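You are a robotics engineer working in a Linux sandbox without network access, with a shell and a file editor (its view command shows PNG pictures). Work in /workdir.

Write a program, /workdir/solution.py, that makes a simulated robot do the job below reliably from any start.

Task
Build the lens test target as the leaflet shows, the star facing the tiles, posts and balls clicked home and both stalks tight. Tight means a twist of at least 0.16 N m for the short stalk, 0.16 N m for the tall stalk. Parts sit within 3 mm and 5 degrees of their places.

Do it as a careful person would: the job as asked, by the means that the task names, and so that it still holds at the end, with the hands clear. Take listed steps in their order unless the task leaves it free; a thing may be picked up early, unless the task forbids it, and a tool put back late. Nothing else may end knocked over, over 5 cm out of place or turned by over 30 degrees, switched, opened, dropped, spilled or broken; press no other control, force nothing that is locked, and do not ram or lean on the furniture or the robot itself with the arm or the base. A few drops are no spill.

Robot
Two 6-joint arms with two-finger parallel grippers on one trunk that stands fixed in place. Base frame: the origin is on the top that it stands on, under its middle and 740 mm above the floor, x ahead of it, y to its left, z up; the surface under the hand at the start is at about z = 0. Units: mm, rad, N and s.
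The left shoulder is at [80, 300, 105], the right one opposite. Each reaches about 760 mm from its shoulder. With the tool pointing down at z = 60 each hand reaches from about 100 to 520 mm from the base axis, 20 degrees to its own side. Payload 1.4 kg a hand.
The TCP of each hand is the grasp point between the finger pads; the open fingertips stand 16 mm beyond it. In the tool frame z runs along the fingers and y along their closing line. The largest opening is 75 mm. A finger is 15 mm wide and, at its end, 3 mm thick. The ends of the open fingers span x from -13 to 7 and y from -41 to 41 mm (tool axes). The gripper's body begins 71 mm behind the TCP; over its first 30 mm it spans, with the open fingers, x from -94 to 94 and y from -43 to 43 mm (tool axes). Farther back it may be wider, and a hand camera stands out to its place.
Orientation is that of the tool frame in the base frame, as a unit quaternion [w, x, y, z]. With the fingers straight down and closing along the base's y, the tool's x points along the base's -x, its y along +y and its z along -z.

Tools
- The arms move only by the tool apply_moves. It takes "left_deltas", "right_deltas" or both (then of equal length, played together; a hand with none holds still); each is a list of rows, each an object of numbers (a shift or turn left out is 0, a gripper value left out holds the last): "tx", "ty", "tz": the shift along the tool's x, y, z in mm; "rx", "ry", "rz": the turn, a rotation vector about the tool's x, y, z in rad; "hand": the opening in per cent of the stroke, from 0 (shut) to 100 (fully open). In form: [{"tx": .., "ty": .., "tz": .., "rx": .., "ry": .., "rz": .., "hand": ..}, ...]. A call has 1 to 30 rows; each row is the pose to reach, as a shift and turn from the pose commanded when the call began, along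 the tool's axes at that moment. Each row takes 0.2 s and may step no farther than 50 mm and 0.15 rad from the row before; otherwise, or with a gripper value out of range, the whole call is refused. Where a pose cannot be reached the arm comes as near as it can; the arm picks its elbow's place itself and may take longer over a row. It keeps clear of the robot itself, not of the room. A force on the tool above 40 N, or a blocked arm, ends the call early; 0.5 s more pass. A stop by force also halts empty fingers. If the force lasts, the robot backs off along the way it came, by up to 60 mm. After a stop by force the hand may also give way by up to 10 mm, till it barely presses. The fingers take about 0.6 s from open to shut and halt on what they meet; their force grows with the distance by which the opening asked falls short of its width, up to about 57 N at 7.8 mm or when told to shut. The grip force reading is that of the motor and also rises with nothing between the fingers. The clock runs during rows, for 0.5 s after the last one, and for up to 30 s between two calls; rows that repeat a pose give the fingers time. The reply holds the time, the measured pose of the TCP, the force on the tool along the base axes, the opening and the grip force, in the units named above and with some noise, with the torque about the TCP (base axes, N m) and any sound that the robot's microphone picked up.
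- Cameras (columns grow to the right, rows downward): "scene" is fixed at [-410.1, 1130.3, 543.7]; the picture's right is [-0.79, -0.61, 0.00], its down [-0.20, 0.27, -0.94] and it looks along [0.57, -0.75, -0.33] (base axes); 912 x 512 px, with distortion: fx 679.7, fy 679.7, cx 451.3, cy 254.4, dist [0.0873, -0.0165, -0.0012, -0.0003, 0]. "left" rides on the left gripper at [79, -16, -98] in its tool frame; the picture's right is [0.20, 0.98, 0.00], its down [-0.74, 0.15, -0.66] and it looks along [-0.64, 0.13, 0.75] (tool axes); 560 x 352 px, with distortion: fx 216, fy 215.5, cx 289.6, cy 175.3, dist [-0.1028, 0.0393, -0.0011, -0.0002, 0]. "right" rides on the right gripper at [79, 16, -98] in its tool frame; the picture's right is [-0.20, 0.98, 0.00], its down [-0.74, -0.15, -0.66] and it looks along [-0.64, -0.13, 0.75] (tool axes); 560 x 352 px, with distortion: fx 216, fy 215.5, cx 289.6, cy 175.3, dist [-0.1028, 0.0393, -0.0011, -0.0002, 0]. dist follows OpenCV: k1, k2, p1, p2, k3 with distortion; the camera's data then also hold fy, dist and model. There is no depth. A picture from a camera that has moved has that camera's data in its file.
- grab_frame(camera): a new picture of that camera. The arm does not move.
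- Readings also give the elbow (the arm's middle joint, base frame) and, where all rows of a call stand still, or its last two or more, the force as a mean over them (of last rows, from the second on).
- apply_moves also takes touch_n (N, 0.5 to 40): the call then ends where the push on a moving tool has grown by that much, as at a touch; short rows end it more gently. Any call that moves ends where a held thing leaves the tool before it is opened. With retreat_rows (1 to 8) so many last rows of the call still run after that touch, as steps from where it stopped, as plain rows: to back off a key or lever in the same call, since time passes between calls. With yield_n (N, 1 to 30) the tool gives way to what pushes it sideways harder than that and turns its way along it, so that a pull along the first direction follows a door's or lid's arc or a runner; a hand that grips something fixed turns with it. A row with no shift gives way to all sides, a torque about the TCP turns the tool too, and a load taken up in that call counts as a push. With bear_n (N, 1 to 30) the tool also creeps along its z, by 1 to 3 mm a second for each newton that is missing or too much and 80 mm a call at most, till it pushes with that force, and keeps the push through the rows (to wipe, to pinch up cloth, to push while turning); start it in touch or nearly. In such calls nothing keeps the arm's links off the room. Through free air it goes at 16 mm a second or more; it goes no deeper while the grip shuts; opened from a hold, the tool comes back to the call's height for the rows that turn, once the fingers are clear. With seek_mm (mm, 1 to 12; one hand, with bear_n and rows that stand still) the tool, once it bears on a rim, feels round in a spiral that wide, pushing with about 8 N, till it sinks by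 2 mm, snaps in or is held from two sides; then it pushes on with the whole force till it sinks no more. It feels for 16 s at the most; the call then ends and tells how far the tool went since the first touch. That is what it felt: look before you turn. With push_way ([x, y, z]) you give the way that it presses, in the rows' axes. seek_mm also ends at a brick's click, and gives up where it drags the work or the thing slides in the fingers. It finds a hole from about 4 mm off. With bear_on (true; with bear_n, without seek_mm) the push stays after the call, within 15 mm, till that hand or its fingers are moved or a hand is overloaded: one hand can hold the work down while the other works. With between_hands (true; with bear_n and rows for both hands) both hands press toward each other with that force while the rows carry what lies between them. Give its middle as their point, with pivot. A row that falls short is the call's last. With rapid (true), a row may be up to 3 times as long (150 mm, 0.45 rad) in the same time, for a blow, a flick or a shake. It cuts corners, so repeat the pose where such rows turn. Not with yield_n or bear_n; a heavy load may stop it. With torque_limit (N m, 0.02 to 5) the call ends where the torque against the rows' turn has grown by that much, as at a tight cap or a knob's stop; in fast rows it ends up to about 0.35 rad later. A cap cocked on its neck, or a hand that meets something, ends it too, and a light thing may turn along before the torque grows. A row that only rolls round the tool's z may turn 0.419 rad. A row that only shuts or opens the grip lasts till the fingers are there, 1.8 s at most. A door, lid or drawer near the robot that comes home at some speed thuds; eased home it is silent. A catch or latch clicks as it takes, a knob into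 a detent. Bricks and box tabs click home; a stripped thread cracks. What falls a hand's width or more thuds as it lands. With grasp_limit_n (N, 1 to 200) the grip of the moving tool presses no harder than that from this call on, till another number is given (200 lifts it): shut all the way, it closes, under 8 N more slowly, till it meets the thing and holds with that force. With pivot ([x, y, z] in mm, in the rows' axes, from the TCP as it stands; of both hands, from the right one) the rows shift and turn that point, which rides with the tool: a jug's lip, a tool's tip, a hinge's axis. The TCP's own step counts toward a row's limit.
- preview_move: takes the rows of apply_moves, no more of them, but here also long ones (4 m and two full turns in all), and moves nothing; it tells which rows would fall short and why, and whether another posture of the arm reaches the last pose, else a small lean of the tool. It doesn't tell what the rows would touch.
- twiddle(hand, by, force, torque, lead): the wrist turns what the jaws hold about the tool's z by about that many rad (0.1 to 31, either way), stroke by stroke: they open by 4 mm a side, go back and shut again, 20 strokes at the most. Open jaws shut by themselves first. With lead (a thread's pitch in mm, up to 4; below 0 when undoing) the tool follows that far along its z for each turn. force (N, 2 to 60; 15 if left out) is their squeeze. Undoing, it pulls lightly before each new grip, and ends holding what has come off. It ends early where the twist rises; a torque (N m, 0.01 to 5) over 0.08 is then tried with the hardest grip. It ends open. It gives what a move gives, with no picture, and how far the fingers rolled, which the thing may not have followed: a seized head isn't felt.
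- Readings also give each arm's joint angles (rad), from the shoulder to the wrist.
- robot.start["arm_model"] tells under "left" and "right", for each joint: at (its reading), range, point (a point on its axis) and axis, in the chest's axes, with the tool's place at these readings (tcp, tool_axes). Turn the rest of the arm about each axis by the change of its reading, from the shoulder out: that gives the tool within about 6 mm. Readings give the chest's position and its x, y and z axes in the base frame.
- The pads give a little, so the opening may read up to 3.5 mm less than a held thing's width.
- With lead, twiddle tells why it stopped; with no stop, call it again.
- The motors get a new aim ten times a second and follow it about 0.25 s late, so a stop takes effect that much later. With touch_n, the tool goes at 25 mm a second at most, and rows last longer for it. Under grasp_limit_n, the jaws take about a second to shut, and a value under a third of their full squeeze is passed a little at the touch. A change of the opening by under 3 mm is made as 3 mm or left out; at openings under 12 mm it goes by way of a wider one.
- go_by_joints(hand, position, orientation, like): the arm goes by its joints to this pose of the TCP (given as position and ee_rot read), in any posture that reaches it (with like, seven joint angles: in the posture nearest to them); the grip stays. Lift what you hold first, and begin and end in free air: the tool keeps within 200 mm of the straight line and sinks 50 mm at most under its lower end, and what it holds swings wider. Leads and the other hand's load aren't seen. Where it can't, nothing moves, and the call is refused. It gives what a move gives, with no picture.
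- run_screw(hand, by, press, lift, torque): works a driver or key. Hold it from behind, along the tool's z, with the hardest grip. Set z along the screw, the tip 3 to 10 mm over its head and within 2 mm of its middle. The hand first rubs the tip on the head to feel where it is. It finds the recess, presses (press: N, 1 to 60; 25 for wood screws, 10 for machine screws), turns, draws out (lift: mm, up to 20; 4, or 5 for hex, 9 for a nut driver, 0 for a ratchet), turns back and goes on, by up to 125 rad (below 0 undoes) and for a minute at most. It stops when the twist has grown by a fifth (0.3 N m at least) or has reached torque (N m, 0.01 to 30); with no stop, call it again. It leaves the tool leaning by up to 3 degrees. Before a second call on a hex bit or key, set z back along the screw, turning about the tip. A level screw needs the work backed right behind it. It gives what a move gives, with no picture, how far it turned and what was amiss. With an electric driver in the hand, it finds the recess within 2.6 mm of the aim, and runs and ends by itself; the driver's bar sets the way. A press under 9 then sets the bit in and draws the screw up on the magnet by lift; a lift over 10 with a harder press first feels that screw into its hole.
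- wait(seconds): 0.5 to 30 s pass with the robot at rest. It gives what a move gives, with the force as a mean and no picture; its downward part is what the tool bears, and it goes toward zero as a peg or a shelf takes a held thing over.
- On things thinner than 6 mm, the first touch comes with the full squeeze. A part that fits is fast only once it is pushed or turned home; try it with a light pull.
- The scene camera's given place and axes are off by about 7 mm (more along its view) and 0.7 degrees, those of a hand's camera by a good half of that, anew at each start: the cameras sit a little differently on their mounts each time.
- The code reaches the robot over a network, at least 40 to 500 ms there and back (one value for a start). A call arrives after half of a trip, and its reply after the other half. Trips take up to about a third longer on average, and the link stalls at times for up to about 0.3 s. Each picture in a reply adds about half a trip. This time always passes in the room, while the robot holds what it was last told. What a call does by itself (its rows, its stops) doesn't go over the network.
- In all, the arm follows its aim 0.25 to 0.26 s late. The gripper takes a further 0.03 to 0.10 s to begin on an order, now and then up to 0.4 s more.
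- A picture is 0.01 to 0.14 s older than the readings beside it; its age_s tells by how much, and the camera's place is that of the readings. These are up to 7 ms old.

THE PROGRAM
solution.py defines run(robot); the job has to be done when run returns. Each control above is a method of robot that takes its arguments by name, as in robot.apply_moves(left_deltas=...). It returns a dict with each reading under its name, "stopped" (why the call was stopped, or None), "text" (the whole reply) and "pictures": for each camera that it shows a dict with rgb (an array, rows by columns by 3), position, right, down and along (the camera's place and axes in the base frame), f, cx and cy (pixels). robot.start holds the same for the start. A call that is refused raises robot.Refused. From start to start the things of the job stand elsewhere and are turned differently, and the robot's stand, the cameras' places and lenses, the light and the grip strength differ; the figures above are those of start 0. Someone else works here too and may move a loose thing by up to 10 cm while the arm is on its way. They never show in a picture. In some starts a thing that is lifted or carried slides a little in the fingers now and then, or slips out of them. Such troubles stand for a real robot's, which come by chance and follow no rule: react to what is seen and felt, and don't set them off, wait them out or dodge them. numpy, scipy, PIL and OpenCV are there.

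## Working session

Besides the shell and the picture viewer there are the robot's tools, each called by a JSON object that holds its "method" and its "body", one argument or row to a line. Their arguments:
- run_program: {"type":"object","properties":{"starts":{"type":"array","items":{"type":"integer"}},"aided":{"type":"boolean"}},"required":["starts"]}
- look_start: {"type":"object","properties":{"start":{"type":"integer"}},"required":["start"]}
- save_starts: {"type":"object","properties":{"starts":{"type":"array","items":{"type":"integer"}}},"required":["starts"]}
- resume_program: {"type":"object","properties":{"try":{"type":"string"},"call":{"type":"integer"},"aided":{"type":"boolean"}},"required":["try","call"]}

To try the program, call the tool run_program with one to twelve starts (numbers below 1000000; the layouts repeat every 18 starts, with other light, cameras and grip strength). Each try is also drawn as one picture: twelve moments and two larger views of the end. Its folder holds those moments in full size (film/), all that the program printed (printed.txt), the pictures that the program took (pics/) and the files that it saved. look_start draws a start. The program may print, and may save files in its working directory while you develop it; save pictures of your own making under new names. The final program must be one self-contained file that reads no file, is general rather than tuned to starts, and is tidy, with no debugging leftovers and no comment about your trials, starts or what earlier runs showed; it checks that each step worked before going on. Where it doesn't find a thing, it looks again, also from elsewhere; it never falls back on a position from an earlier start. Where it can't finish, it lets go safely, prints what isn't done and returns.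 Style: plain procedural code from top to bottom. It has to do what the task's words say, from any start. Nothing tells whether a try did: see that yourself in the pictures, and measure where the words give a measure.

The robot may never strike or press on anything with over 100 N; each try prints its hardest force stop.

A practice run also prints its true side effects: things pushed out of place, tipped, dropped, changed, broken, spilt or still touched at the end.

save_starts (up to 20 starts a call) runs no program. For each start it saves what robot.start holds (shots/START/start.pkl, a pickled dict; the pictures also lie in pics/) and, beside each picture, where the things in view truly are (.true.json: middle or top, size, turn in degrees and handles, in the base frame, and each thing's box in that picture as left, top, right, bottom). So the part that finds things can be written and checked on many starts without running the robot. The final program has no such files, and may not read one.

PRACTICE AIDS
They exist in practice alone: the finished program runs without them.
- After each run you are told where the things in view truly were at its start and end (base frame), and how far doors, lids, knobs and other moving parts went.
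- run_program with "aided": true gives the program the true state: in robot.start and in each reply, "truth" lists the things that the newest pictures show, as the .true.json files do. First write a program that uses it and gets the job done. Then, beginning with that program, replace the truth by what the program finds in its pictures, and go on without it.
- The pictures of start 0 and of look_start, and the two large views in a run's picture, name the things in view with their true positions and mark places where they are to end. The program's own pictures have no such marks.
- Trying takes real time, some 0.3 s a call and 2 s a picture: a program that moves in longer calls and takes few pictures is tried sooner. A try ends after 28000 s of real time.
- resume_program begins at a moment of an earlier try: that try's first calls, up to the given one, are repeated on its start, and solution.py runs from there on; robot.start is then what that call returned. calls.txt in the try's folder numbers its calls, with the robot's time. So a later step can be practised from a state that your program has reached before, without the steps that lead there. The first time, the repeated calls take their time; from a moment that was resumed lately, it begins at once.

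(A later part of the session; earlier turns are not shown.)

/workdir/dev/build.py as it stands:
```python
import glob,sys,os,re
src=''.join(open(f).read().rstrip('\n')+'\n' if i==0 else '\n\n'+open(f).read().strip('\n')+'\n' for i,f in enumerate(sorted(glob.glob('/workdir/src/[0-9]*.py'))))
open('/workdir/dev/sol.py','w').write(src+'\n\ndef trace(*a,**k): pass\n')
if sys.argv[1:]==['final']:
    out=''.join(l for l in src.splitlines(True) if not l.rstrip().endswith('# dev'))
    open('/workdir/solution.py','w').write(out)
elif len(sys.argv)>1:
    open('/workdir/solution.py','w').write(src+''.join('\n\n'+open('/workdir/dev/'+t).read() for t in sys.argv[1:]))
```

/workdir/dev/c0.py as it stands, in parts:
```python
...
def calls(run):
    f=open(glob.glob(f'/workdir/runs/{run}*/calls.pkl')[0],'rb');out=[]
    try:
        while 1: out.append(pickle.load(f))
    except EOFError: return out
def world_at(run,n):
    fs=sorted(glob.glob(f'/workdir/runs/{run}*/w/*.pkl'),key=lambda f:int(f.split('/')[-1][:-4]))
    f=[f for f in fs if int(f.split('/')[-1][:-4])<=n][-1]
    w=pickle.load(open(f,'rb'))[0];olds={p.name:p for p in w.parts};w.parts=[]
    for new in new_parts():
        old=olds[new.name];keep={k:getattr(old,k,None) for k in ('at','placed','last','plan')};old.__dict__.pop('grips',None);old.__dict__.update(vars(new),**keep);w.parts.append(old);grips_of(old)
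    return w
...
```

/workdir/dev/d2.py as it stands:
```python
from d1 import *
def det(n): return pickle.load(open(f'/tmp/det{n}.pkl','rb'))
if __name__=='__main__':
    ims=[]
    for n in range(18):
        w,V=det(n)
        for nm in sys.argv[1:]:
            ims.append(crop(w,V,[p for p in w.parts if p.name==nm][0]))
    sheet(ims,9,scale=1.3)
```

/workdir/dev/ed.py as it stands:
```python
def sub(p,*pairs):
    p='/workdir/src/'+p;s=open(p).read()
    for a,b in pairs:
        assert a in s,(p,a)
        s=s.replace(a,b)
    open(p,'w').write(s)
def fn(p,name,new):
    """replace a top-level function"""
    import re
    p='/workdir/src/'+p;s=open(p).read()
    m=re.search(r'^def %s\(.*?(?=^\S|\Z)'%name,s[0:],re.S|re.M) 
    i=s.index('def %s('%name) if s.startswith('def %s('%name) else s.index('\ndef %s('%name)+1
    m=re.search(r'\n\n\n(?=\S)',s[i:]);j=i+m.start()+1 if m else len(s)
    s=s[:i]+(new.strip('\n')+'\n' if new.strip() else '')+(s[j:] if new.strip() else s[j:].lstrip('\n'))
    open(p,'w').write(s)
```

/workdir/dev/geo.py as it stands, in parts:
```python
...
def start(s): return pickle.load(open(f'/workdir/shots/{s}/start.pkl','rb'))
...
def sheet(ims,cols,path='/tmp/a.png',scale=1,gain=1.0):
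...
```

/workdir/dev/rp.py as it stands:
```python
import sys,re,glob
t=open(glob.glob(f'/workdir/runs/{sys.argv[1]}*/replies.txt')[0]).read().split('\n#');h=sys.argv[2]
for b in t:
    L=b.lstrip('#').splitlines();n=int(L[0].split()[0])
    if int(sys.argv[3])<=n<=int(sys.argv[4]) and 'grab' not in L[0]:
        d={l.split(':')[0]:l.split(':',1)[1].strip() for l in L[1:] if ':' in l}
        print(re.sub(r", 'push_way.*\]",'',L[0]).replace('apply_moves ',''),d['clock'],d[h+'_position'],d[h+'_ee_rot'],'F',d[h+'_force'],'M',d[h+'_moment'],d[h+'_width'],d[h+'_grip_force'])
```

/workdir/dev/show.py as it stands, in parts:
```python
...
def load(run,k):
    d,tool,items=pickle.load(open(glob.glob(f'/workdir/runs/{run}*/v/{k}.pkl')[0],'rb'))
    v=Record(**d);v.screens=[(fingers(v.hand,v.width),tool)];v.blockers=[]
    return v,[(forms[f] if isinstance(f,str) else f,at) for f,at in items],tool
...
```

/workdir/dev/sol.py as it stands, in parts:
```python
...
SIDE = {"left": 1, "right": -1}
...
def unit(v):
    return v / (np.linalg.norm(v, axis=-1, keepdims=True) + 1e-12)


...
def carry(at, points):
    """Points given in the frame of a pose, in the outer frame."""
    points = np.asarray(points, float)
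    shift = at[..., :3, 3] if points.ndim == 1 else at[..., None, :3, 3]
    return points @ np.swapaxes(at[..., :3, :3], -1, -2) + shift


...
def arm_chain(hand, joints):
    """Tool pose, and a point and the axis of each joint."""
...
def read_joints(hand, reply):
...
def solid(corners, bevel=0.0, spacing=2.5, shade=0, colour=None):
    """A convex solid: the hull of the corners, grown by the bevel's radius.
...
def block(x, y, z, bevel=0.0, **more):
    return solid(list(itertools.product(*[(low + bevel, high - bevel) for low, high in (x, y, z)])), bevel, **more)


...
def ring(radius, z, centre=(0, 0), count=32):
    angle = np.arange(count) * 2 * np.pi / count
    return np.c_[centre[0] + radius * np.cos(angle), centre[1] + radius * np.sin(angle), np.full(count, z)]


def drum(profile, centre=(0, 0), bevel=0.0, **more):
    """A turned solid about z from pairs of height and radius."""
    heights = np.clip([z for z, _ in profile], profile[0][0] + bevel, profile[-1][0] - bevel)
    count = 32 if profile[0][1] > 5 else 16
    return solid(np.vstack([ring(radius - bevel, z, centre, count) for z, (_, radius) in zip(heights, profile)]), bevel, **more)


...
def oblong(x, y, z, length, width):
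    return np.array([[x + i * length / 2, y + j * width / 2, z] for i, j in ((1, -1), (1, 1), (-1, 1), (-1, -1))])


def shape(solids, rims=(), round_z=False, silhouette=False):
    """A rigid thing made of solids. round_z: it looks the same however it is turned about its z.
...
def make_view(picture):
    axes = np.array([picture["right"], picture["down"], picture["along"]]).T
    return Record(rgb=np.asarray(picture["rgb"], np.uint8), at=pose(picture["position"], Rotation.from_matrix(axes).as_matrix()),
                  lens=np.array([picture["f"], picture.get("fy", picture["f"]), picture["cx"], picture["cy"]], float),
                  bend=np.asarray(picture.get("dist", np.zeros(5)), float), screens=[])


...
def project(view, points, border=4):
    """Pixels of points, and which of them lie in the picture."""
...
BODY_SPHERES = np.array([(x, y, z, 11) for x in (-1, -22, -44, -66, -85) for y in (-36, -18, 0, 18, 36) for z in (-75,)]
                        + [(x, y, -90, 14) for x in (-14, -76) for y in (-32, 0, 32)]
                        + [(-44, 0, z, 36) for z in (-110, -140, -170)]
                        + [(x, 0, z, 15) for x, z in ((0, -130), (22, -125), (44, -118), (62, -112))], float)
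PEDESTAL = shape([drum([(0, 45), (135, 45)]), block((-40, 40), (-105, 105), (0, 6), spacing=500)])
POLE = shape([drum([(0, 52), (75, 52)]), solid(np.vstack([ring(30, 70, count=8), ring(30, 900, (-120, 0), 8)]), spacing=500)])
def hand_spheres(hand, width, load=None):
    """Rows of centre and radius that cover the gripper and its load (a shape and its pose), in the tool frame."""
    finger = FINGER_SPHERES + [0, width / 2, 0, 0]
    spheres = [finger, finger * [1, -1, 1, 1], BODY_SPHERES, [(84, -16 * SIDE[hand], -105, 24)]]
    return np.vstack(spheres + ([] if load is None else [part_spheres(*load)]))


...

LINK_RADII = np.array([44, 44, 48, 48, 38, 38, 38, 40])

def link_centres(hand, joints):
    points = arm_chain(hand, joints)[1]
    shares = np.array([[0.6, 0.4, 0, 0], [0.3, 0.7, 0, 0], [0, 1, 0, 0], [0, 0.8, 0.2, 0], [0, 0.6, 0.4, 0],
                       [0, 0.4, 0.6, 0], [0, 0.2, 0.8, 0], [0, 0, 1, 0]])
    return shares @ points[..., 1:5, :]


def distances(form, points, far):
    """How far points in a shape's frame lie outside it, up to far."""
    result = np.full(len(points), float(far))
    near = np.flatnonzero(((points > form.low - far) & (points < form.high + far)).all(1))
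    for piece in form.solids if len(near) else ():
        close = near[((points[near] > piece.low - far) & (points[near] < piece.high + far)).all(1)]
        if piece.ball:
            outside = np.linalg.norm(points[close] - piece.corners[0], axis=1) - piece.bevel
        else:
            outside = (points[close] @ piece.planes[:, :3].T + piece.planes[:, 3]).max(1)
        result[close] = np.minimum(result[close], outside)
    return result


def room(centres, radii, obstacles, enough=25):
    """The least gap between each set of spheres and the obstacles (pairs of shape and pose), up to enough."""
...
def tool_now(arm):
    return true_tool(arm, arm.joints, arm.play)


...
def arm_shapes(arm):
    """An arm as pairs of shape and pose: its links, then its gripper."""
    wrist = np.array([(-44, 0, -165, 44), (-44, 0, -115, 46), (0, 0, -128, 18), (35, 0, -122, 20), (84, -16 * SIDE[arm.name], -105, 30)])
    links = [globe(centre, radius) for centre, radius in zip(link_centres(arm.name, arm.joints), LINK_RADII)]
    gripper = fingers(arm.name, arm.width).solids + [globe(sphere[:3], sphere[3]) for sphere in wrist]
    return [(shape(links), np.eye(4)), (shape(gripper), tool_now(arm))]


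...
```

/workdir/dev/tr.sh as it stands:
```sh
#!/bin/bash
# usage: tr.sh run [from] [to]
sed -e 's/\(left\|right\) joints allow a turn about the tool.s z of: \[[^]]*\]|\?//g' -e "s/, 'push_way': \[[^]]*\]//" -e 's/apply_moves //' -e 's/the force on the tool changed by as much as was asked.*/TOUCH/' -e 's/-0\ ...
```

```bash
cd /workdir/dev; export OMP_NUM_THREADS=1; grep -c leant ../runs/*/replies.txt | grep -v ':0'; grep -l "slipped" ../runs/*/trace.txt; cat > c3.py <<'E'
from c0 import *
w=world_at('026_start19',470)
for n,k,kw,r in calls('026_start19'):
    if k=='apply_moves' and ('leant' in r['text'] or 'would meet' in r['text']) and n<560:
        for a in w.arms.values(): a.joints=read_joints(a.name,r);a.width=r[a.name+'_width']
        L,R=w.arms['left'],w.arms['right'];obs=arm_shapes(R)+w.fixtures
        print(n,[round(room(link_centres('left',L.joints)[None],LINK_RADII,[o],80)[0]) for o in obs],[round(room(carry(tool_now(L),BODY_SPHERES[:,:3])[None],BODY_SPHERES[:,3],[o],80)[0]) for o in obs],L.joints*100,R.joints*100)
        last=(L,R)
for a in last: print(arm_chain(a.name,a.joints)[1][1:5].ravel(),tool_now(a)[:3,3])
E
python3 c3.py; grep -h " seated " ../runs/026*/trace.txt | awk '{k=$4; if($3=="rail"||$3=="ramp"){k=$3; s=$4"/"$5} else s=$5"/"$6; a[k]=a[k]" "s} END{for(k in a) print k,a[k]}'
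```

```text
../runs/026_start19/replies.txt:13
493 [80, 80, 80, 6, 80, 80, 80] [80, 30, 80, 80, 80, 80, 80] [-114.6   71.3  118.8   78.    64.    98.9] [ -9.6 -22.3 220.2  96.1  78.7 155.5]
494 [80, 80, 80, 6, 80, 80, 80] [80, 33, 80, 80, 80, 80, 80] [-114.7   71.6  114.9   82.5   63.9   98.8] [ -9.4 -22.2 220.2  96.1  79.8 155.5]
507 [80, 80, 80, 7, 80, 80, 80] [80, 29, 80, 80, 80, 80, 80] [-114.7   68.9  124.2   72.    64.7   98.9] [ -9.4 -22.3 220.4  96.   79.8 155.8]
512 [80, 80, 80, 7, 80, 80, 80] [80, 31, 80, 80, 80, 80, 80] [-114.6   70.3  120.3   77.4   64.7   99.1] [ -9.3 -22.3 220.3  96.1  79.1 155.7]
513 [80, 80, 80, 7, 80, 80, 80] [80, 29, 80, 80, 80, 80, 80] [-114.4   70.1  122.1   74.    64.8   97.8] [ -9.3 -22.4 220.3  95.9  78.6 155.6]
527 [80, 80, 80, 7, 80, 80, 80] [80, 29, 80, 80, 80, 80, 80] [-115.3   69.4  123.7   72.2   65.3   98.4] [ -9.4 -22.3 220.3  95.6  78.7 155.7]
558 [80, 80, 80, 7, 80, 80, 80] [80, 31, 80, 80, 80, 80, 80] [-115.2   69.7  121.9   74.3   65.6  101.6] [ -9.3 -22.9 220.9  95.3  78.  155.3]
559 [80, 80, 80, 7, 80, 80, 80] [80, 30, 80, 80, 80, 80, 80] [-115.4   70.2  121.6   74.3   65.6  101.9] [ -9.2 -23.1 220.8  95.4  77.5 155.2]
[  68.1  281.7  105.   137.1  125.9  306.6  238.7 -103.4  279.9  252.6 -134.8  214.3] [ 344.3 -134.3   59.3]
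[  79.9 -301.8  105.    19.8 -296.3  362.   267.5 -319.2  320.2  282.9 -320.6  247.8] [ 313.1 -234.3  102.6]
ramp  0.59/98
rail  0.89/139 0.86/132
stalk  0.71/97 0.73/124
chart  0.00/0 0.87/467 0.00/0 0.72/452 0.00/0 0.41/471 0.00/0 0.80/514
tile  0.50/54 0.88/52 0.98/52 0.98/41 0.56/41 0.87/53 0.86/41 0.84/52 0.90/43 0.99/41 0.68/52 0.95/41 0.96/52 0.80/52 0.85/52 0.81/52 0.88/41 0.92/41 0.85/41 0.75/41 0.95/41 0.89/41 0.83/41 0.89/41 0.74/39 0.89/41 0.96/41 0.73/52 0.91/41 0.98/41 0.89/41 0.89/41 0.92/41 0.93/41 0.93/41 0.94/41
post  0.78/105 0.84/110 0.80/110 0.85/105 0.74/112 0.76/120 0.66/119 0.86/103
```

```bash
cd /workdir/dev; export OMP_NUM_THREADS=1; cat >> c3.py <<'E'
def S(a): 
    s=hand_spheres(a.name,a.width);return np.vstack([np.c_[carry(tool_now(a),s[:,:3]),s[:,3]],np.c_[link_centres(a.name,a.joints),LINK_RADII]]),np.vstack([s[:,:3],np.arange(8)[:,None]*np.ones(3)])
(A,a),(B,b)=S(L),S(R);D=cdist(A[:,:3],B[:,:3])-A[:,3:]-B[:,3]
for i in np.argsort(D.min(1))[:6].tolist()+list(range(len(A)-3,len(A))): j=D[i].argmin();print(a[i],b[j],round(D[i,j]),A[i],B[j])
print(tool_now(L)[:3].T.ravel(),tool_now(R)[:3].T.ravel())
E
python3 c3.py | tail -10; grep -B22 -m1 leant ../runs/026_start19/replies.txt | grep "force\|moment"; grep -h leant ../runs/026_start19/replies.txt | sort | uniq -c;  ls ../runs/026_start19/film; python3 rp.py 026_start19 left 492 494 | cut -c1-60
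```

```text
[  6. -43. -54.] [-7.4  9.1 14. ] 37 [ 302.4 -177.3   93.9    3.5] [ 306.6 -218.4   96.2    1. ]
[ -1. -36. -75.] [-18.9  11.4   1. ] 38 [ 291.9 -169.9  113.2   11. ] [ 301.  -218.9  112.8    1. ]
[ -7.9 -43.  -65. ] [-18.9  11.4   1. ] 38 [ 304.1 -176.6  111.5    3.5] [ 301.  -218.9  112.8    1. ]
[  6. -43. -65.] [-12.7  10.2   8. ] 38 [ 294.5 -177.2  101.5    3.5] [ 304.  -218.6  103.9    1. ]
[ -8.7 -43.  -54. ] [-12.7   6.2   8. ] 38 [ 312.6 -176.6  104.5    3.5] [ 307.9 -219.   104.6    1. ]
[-14. -32. -90.] [-31.3  14.2 -13. ] 39 [ 289.9 -165.3  132.8   14. ] [ 294.7 -219.3  130.6    1.6]
[5. 5. 5.] [-85.  36. -75.] 184 [198.  -11.7 290.6  38. ] [ 257.5 -221.3  206.9   11. ]
[6. 6. 6.] [-85.  36. -75.] 137 [218.4 -57.5 285.2  38. ] [ 257.5 -221.3  206.9   11. ]
[7. 7. 7.] [-85.  36. -75.] 89 [ 238.7 -103.4  279.9   40. ] [ 257.5 -221.3  206.9   11. ]
[  -0.7   -0.    -0.7   -0.     1.    -0.     0.7   -0.    -0.7  344.3 -134.3   59.3] [   0.1   -0.7   -0.7   -1.     0.1   -0.2    0.2    0.7   -0.7  313.1 -234.3  102.6]
left_force: [0.1, 3.9, 4.3]
left_moment: [-0.03, 0.02, -0.03]
left_grip_force: 58.2
right_force: [0.4, -5.6, -1.0]
right_moment: [0.58, 0.1, 0.13]
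right_grip_force: 0.2
      2 the left forearm leant on something, up to 12 N
      3 the left forearm leant on something, up to 4 N
      7 the left forearm leant on something, up to 5 N
      1 the left forearm leant on something, up to 6 N
00_0s.png
01_43s.png
02_80s.png
03_110s.png
04_192s.png
05_276s.png
06_385s.png
07_529s.png
08_731s.png
09_858s.png
10_1006s.png
11_1152s.png
492 {} (0.6s real) 818.8 [338.6, -146.9, 67.4] [0.37, 0.004,
493 {} (0.7s real) 820.0 [339.6, -148.8, 65.6] [0.372, 0.001
494 {} (0.8s real) 821.5 [339.0, -148.4, 73.7] [0.371, 0.003
```

```bash
cd /workdir/dev; export OMP_NUM_THREADS=1; python3 - <<'E'
from ed import *
s=open('/workdir/src/55_clearance.py').read()
i=s.index('LINK_RADII = ');j=s.index('def distances')
s=s[:i]+'''LINK_RADII = np.array([44, 44, 48, 48, 38, 38, 38, 40, 36, 38])


def link_centres(hand, joints):
    """The centres of spheres that cover the upper arm, the forearm and the motor that stands out from the wrist."""
    _, points, axes = arm_chain(hand, joints)
    shares = np.array([[0.5, 0.5, 0, 0], [0.25, 0.75, 0, 0], [0, 1, 0, 0], [0, 0.8, 0.2, 0], [0, 0.6, 0.4, 0],
                       [0, 0.4, 0.6, 0], [0, 0.2, 0.8, 0], [0, 0, 1, 0], [0, 0, 0.5, 0.5], [0, 0, 0, 1]])
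    return shares @ points[..., 1:5, :] + np.r_[np.zeros(8), 35, 58][:, None] * axes[..., 4:5, :]


'''+s[j:]
s=s.replace('''PEDESTAL = shape([drum([(0, 45), (135, 45)]), block((-40, 40), (-105, 105), (0, 6), spacing=500)])''','''PEDESTAL = shape([drum([(0, 45), (135, 45)]), solid(np.vstack([oblong(0, 0, z, 84, 214) for z in (0, 8)] + [ring(45, 75, count=8)]), spacing=500)])''')
open('/workdir/src/55_clearance.py','w').write(s)
E
python3 build.py; cat > c4.py <<'E'
import pickle,sol
from sol import *
from geo import sheet
ims=[]
for k in (0,1,5):
    st=pickle.load(open(f'/workdir/shots/{k}/start.pkl','rb'));v=make_view(st['pictures']['scene']);z=2.5
    im=cv2.resize(np.clip(v.rgb*2.0,0,255).astype(np.uint8),None,fx=z,fy=z,interpolation=cv2.INTER_CUBIC)
    c=[]
    for h in SIDE:
        j=read_joints(h,st);T=arm_chain(h,j)[0];s=hand_spheres(h,75);s=s[s[:,3]>10]
        for p,r in list(zip(link_centres(h,j),LINK_RADII))+list(zip(carry(T,s[:,:3]),s[:,3])):
            u=project(v,p)[0];cv2.circle(im,tuple(((u+.5)*z).astype(int)),int(r*v.lens[0]/((p-v.at[:3,3])@v.at[:3,2])*z),(255,0,0),1)
        c.append(project(v,arm_chain(h,j)[1][4])[0]*z)
    x,y=np.clip(c[0].astype(int)-[200,220],0,9999);ims.append(im[y:y+480,x:x+480])
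sheet(ims,3)
E
python3 c4.py
```

```text
(no output)
```

View /tmp/a.png

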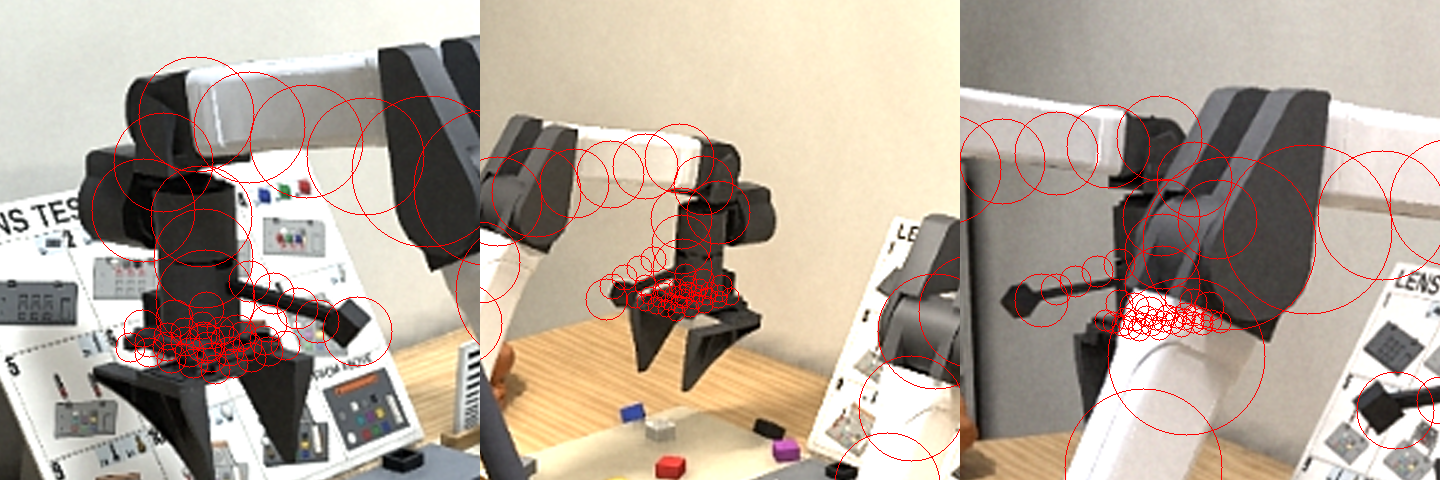

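```bash
cd /workdir/dev; export OMP_NUM_THREADS=1; python3 - <<'E'
from ed import *
sub('55_clearance.py',('LINK_RADII = np.array([44, 44, 48, 48, 38, 38, 38, 40, 36, 38])','LINK_RADII = np.array([44, 44, 50, 46, 40, 36, 36, 36, 40, 36, 38])'))
fn('55_clearance.py','link_centres','''
def link_centres(hand, joints):
    """The centres of spheres that cover the upper arm, the cranked forearm and the motor that stands out from the wrist."""
    _, points, axes = arm_chain(hand, joints)
    shoulder, elbow, knuckle, wrist = (points[..., index:index + 1, :] for index in range(1, 5))
    crank, shares = np.cross(unit(knuckle - elbow), axes[..., 2:3, :]), np.linspace(0.05, 1, 6)[:, None]
    return np.concatenate([shoulder + (elbow - shoulder) * [[0.5], [0.75], [1]],
                           elbow + (knuckle - elbow) * shares + 58 * crank * (1 - shares),
                           wrist + (knuckle - wrist) * [[0.5], [0]] + axes[..., 4:5, :] * [[35], [58]]], -2)
''')
E
W=170 ./tr.sh 026_start18 721 790 | grep -v "settle\|creep\| first \| base " | head -40; echo; W=170 ./tr.sh 025_start5 0 9999 | grep -A30 "PLAN mirror" | grep "over\|press\|PLAN" ;  W=170 ./tr.sh 025_start5 0 9999 | grep -A45 "PLAN grey ball" | grep "over\|press\|PLAN"
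```

```text
721 == saved mirror ball
721 PLAN mirror ball right 1.00 direct [-4.1 -0.1 26.8] [0.9 0 -0.3]
724 spot mirror ball 0.37 0.88 [-2.6 -0.7 -0.1 0 1.0 -0.3] <v141>
726    > {'touch_n': 12} F [-0.5 -0.6 0.8] w 53.80 
729 in hand 0.82 60 [-0.3 -0.1 -1.1 0 0 0.1] free 0.88 [0.1 -0.2 -1.9 0.1 0.3 0.2] <v142>
733 in hand 0.83 104 [1.9 1.6 0.1 0.7 -1.4 0] free 0.84 [2.0 1.6 0.1 0.8 -1.7 0] <v145>
733 witness <v146>
738 over [1.5 0.4 6.9 0.4 -0.4 -0.8] F [-3.6 -6.1 7.1] -> 12.14
741 in hand 0.79 104 [1.2 0.9 0 0.3 -1.0 0] free 0.79 [1.3 0.9 0 0.3 -1.2 -0.1] <v149>
741 witness <v150>
746 over [0 0 3.2 0.4 -0.1 0] F [0.1 0 2.5] -> 3.73
747 over [0.2 0.4 -0.7 0.3 0 0] F [-0.8 -0.7 3.3] -> 0.62
748   press 5 [-2.6 -0.4 5.8] joints off [-0.6 -0.3 0.1 -9.1 2.3 0.4] trim [9.1 -2.3 -0.4]
749   press 10 [-1.5 -0.7 11.9] joints off [1.5 -1.7 -1.6 -7.8 1.2 -1.6] trim [16.9 -3.6 1.1]
750   press 14 [-0.8 -1.3 17.2] joints off [3.4 -2.1 -0.6 -11.1 -2.6 -4.6] trim [28.1 -1.0 5.7]
751   press 18 [-2.0 0.2 19.7] joints off [1.8 -0.6 -1.6 -6.8 3.0 -3.9] trim [34.8 -4.0 9.6]
752    > {} F [-5.9 -11.4 6.5] w 36.00 stops so far: 1|stopped in row 4 (right hand): the arm was blocked; the commanded pose is now the measured one
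752   press 22 [-5.9 -11.4 6.5] joints off [4.5 -8.8 -4.9 -56.1 -17.4 -1.2] trim [91.0 13.4 10.8]
753    > {} F [5.3 11.5 -6.7] w 36.00 stops so far: 1
753 over [-3.7 1.2 1.7 -1.4 1.3 1.1] F [5.3 11.5 -6.7] -> 1.70
754    > {} F [2.6 5.6 0.1] w 36.00 stops so far: 1
755    > {} F [2.2 4.9 -0.7] w 36.00 stops so far: 1
756    > {} F [0.3 2.2 1.5] w 36.00 stops so far: 1
757    > {} F [-1.4 -3.5 1.6] w 36.00 stops so far: 1
758    > {} F [1.7 0.5 4.0] w 36.00 stops so far: 1
758 over [1.4 2.5 7.6 1.3 -0.8 -0.4] F [1.7 0.5 4.0] -> 9.64
759    > {} F [-0.1 0 -2.9] w 36.00 stops so far: 1
760    > {} F [0.7 0.9 -1.9] w 36.00 stops so far: 1
761    > {} F [1.3 4.0 -0.1] w 36.00 stops so far: 1
762    > {} F [0.2 -1.0 0.5] w 36.00 stops so far: 1
763    > {} F [-1.0 -2.4 1.3] w 36.00 stops so far: 1
764    > {} F [-1.2 -3.9 3.6] w 36.00 stops so far: 1
764 over [1.6 4.5 7.2 1.5 -0.3 -0.1] F [-1.2 -3.9 3.6] -> 8.84
765    > {} F [-0.3 0.3 -3.2] w 36.00 stops so far: 1
767 in hand 0.83 106 [1.0 0.5 0.1 -0.5 0 0] free 0.84 [1.0 0.5 0.1 -0.6 -0.1 0] <v153>
767 witness <v154>
768    > {} F [0.6 -0.5 -1.0] w 36.00 stops so far: 1
769    > {} F [-0.2 -3.2 0.8] w 36.00 stops so far: 1
770    > {} F [-1.2 0.4 1.9] w 36.00 stops so far: 1
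771    > {} F [0.2 -1.0 2.2] w 36.00 stops so far: 1

462 PLAN mirror ball right 0.80 direct [-4.0 0.2 27.5] [0.9 0 -0.5]
481 over [1.0 0.3 0.8 -0.1 0 -0.2] F [-2.3 -4.2 3.3] -> 1.77
482 over [1.9 -0.2 0.4 -0.2 -0.4 -0.2] F [-1.9 0.8 6.2] -> 3.39
483   press 5 [-2.5 -3.7 4.5] joints off [-2.0 -0.8 -3.1 -4.5 -1.2 1.3] trim [4.5 1.2 -1.3]
484   press 10 [-1.5 -2.7 10.9] joints off [-1.7 -1.5 -3.0 -6.7 -1.1 -0.9] trim [11.2 2.3 -0.4]
485   press 14 [-2.3 -3.4 16.9] joints off [-1.3 1.0 -14.2 10.5 2.1 -2.7] trim [0.7 0.2 2.3]
486 over [1.1 -0.8 -0.5 0 0 -0.2] F [-1.8 0.2 1.8] -> -0.53
489 PLAN grey ball right 0.56 direct [-3.7 0 28.2] [0.8 0 -0.6]
489 PLAN grey ball right 0.56 direct [-3.7 0 28.2] [0.8 0 -0.6]
507 over [1.0 0.1 6.4 0.3 -0.4 0] F [1.1 2.8 7.4] -> 10.67
515 over [0.0 0.9 6.7 0.5 -0.2 0.1] F [0.2 2.3 8.1] -> 11.47
521 over [1.5 0.7 6.9 0.8 -0.6 -0.3] F [-5.4 -6.1 3.2] -> 7.89
527 over [1.3 -0.5 6.7 0.2 -0.7 -0.3] F [-5.2 -5.6 4.1] -> 8.29
```

```bash
cd /workdir/dev; export OMP_NUM_THREADS=1; cp -r ../src /workdir/src_bak1; grep -h " base " ../runs/026_start1[89]/trace.txt ../runs/026_start22/trace.txt ../runs/025*/trace.txt | sed 's/[][]/ /g' | awk '$3>0.55 && $4>150{d=sqrt($5*$5+$6*$6+($10*2.6)^2); n++; if(d>3)a++; if(d>4)b++; if(d>5)c++; if(d>4) print} END{print n,a,b,c}' | tail -12; grep -n "world.base" ../src/*.py | cut -c1-150; head -30 d5.py
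```

```text
1218 base 0.62 424  -3.6 -1.3 0.1 -0.3 -0.3 1.1  <v224>
1218 base 0.73 544  -3.8 -1.7 -0.2 -0.2 0.2 1.4  <v225>
1233 base 0.63 431  -3.1 -2.2 0.2 -0.3 0.1 1.1  <v228>
1233 base 0.74 467  -4.4 -2.5 0.2 -0.4 0.4 1.3  <v229>
1278 base 0.77 569  -3.8 -2.0 0.1 -0.3 0.3 1.4  <v233>
1298 base 0.62 458  -4.6 -1.4 0.1 -0.4 -0.2 1.0  <v236>
1298 base 0.72 508  -3.7 -2.0 -0.2 -0.3 0.3 1.4  <v237>
1334 base 0.65 440  -4.0 -1.2 -0.5 -0.1 -0.0 1.0  <v240>
1334 base 0.74 469  -3.8 -1.9 -0.3 -0.2 0.2 1.3  <v241>
1362 base 0.66 436  -2.8 -1.5 0.2 -0.3 0.0 1.1  <v244>
1362 base 0.74 483  -3.7 -1.9 -0.3 -0.2 0.3 1.4  <v245>
203 40 36 24
../src/72_base.py:96:    if len(seen_edges(view, BASE, world.base, screens)[0]) < (200 if wide else 60):
../src/72_base.py:99:        result = fits(BASE, likely_turns(view, world.base), [view], (10, 7, 5, 3, 2), prior)
../src/72_base.py:101:        result = fit_shape(BASE, world.base, [view], (6, 4, 3, 2), prior, None, screens)
../src/72_base.py:103:        arm.sightings.append(Record(joints=view.joints, play=view.play, base=world.base, seen=inverse(view.at) @ result.at,
../src/72_base.py:121:    world.base = guess_base(views)
../src/72_base.py:124:        drift = np.mean([gap(mounts(arm)[0] @ world.base, world.base) for arm in world.arms.values()], 0)
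../src/72_base.py:125:        world.base[:] = nudge(world.base, -drift * [1, 1, 0, 0, 0, 1])
../src/72_base.py:131:    mat = carry(world.base, mat[np.abs(mat[:, 1]) > BASE.high[1] + 30])
../src/74_search.py:11:    local = carry(inverse(world.base), points)[..., :2]
../src/74_search.py:18:    return [(form, world.base) for form in (BASE, HOLDERS, LEAFLET)] + loose_things(world, without)
../src/76_find.py:37:    return world.base @ pose([*HOLDER_PLACES[part.name], MAT.high[2]])
../src/76_find.py:82:    world.floors = [(TABLE, np.eye(4)), (MAT, world.base), (BASE, world.base), (HOLDERS, world.base)]
../src/76_find.py:83:    world.fixtures = world.trunk + [(LEAFLET, world.base), (OUTSKIRTS, world.base)]
../src/80_plan.py:124:    seats, drops = turned_alike(part, world.base @ part.seat), np.array(CHART_DROPS if part.kind == "chart" else [0])
../src/82_hold.py:39:    middle = world.base @ pose(form.centre)
../src/82_hold.py:43:    result = fit_shape(form, world.base, [view], reaches, prior, None, screens)
../src/82_hold.py:47:        result = fits(form, [result.at, *starts], [view], reaches, prior, world.base, screens)
../src/82_hold.py:48:    patch = world.base @ inverse(result.at) if result.support > 0.3 else np.eye(4)
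../src/82_hold.py:49:    trace("base", result.support, result.count, gap(result.at, world.base) / [1, 1, 1, DEG, DEG, DEG], view=view, items=[(form, r
../src/82_hold.py:51:        arm.sightings.append(Record(joints=view.joints, play=view.play, base=world.base, seen=inverse(view.at) @ result.at,
../src/86_put.py:61:    if witnesses: trace("witness", view=views[1], items=[(gauge(world)[0], world.base), (arm.load.form, patch @ held_pose(arm))]) 
../src/86_put.py:181:    entry = (world.base @ part.seat)[2, 3] + ENTRY[part.kind] - seat[2, 3]
../src/86_put.py:208:    seat, views = nearest_alike(part, world.base @ part.seat, part.at), [snap(world, arm)]
../src/90_run.py:31:    part.at = seat if part.kind != "chart" else world.base @ part.seat
from d2 import *
import warnings;warnings.simplefilter('ignore')
w,V=det(3);p=[p for p in w.parts if p.name=='grey ball'][0];S=known_things(w,p)
for at in [p.at]+rivals(w,p,p.at):
    near=best_views(w,V,p.form,at,S,5);r=fit_shape(p.form,at,near,(7,5,3,2),belief((6,6,4),(5,5,15)),None,S,1.2)
    print(at[:3,2],r.at[:3,2],carry(r.at,BALL_MIDDLE*EZ),round(r.support,2),round(colour_match(p.form,r.at,near,S),2),r.count)
D={}
for n in range(18):
    w,V=det(n)
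    for p in w.parts:
        if p.at is None or p.kind=='tile' and p.name[:2] not in('bl','gr','wh'): continue
        S=known_things(w,p);near=best_views(w,V,p.form,p.at,S,5);painted=[s for s in p.form.solids if s.colour]
        for piece in painted:
            middle = piece.corners.mean(0)
            inner = middle + 6 * np.vstack([np.eye(3), -np.eye(3)]) if piece.ball else middle + 0.6 * (piece.corners - middle)
            others = [(shape([other]), p.at) for other in painted if other.colour != piece.colour];P=carry(p.at,inner)
            for v in near: D.setdefault((p.kind,piece.colour),[]).append(tints_at(v,v.tint,P[unscreened(v,P,S+others)]))
for k,v in D.items():
    v=np.vstack(v);print('%-22s'%str(k),np.nanpercentile(v,10,axis=0),np.nanmedian(v,0),np.nanpercentile(v,90,axis=0))
```

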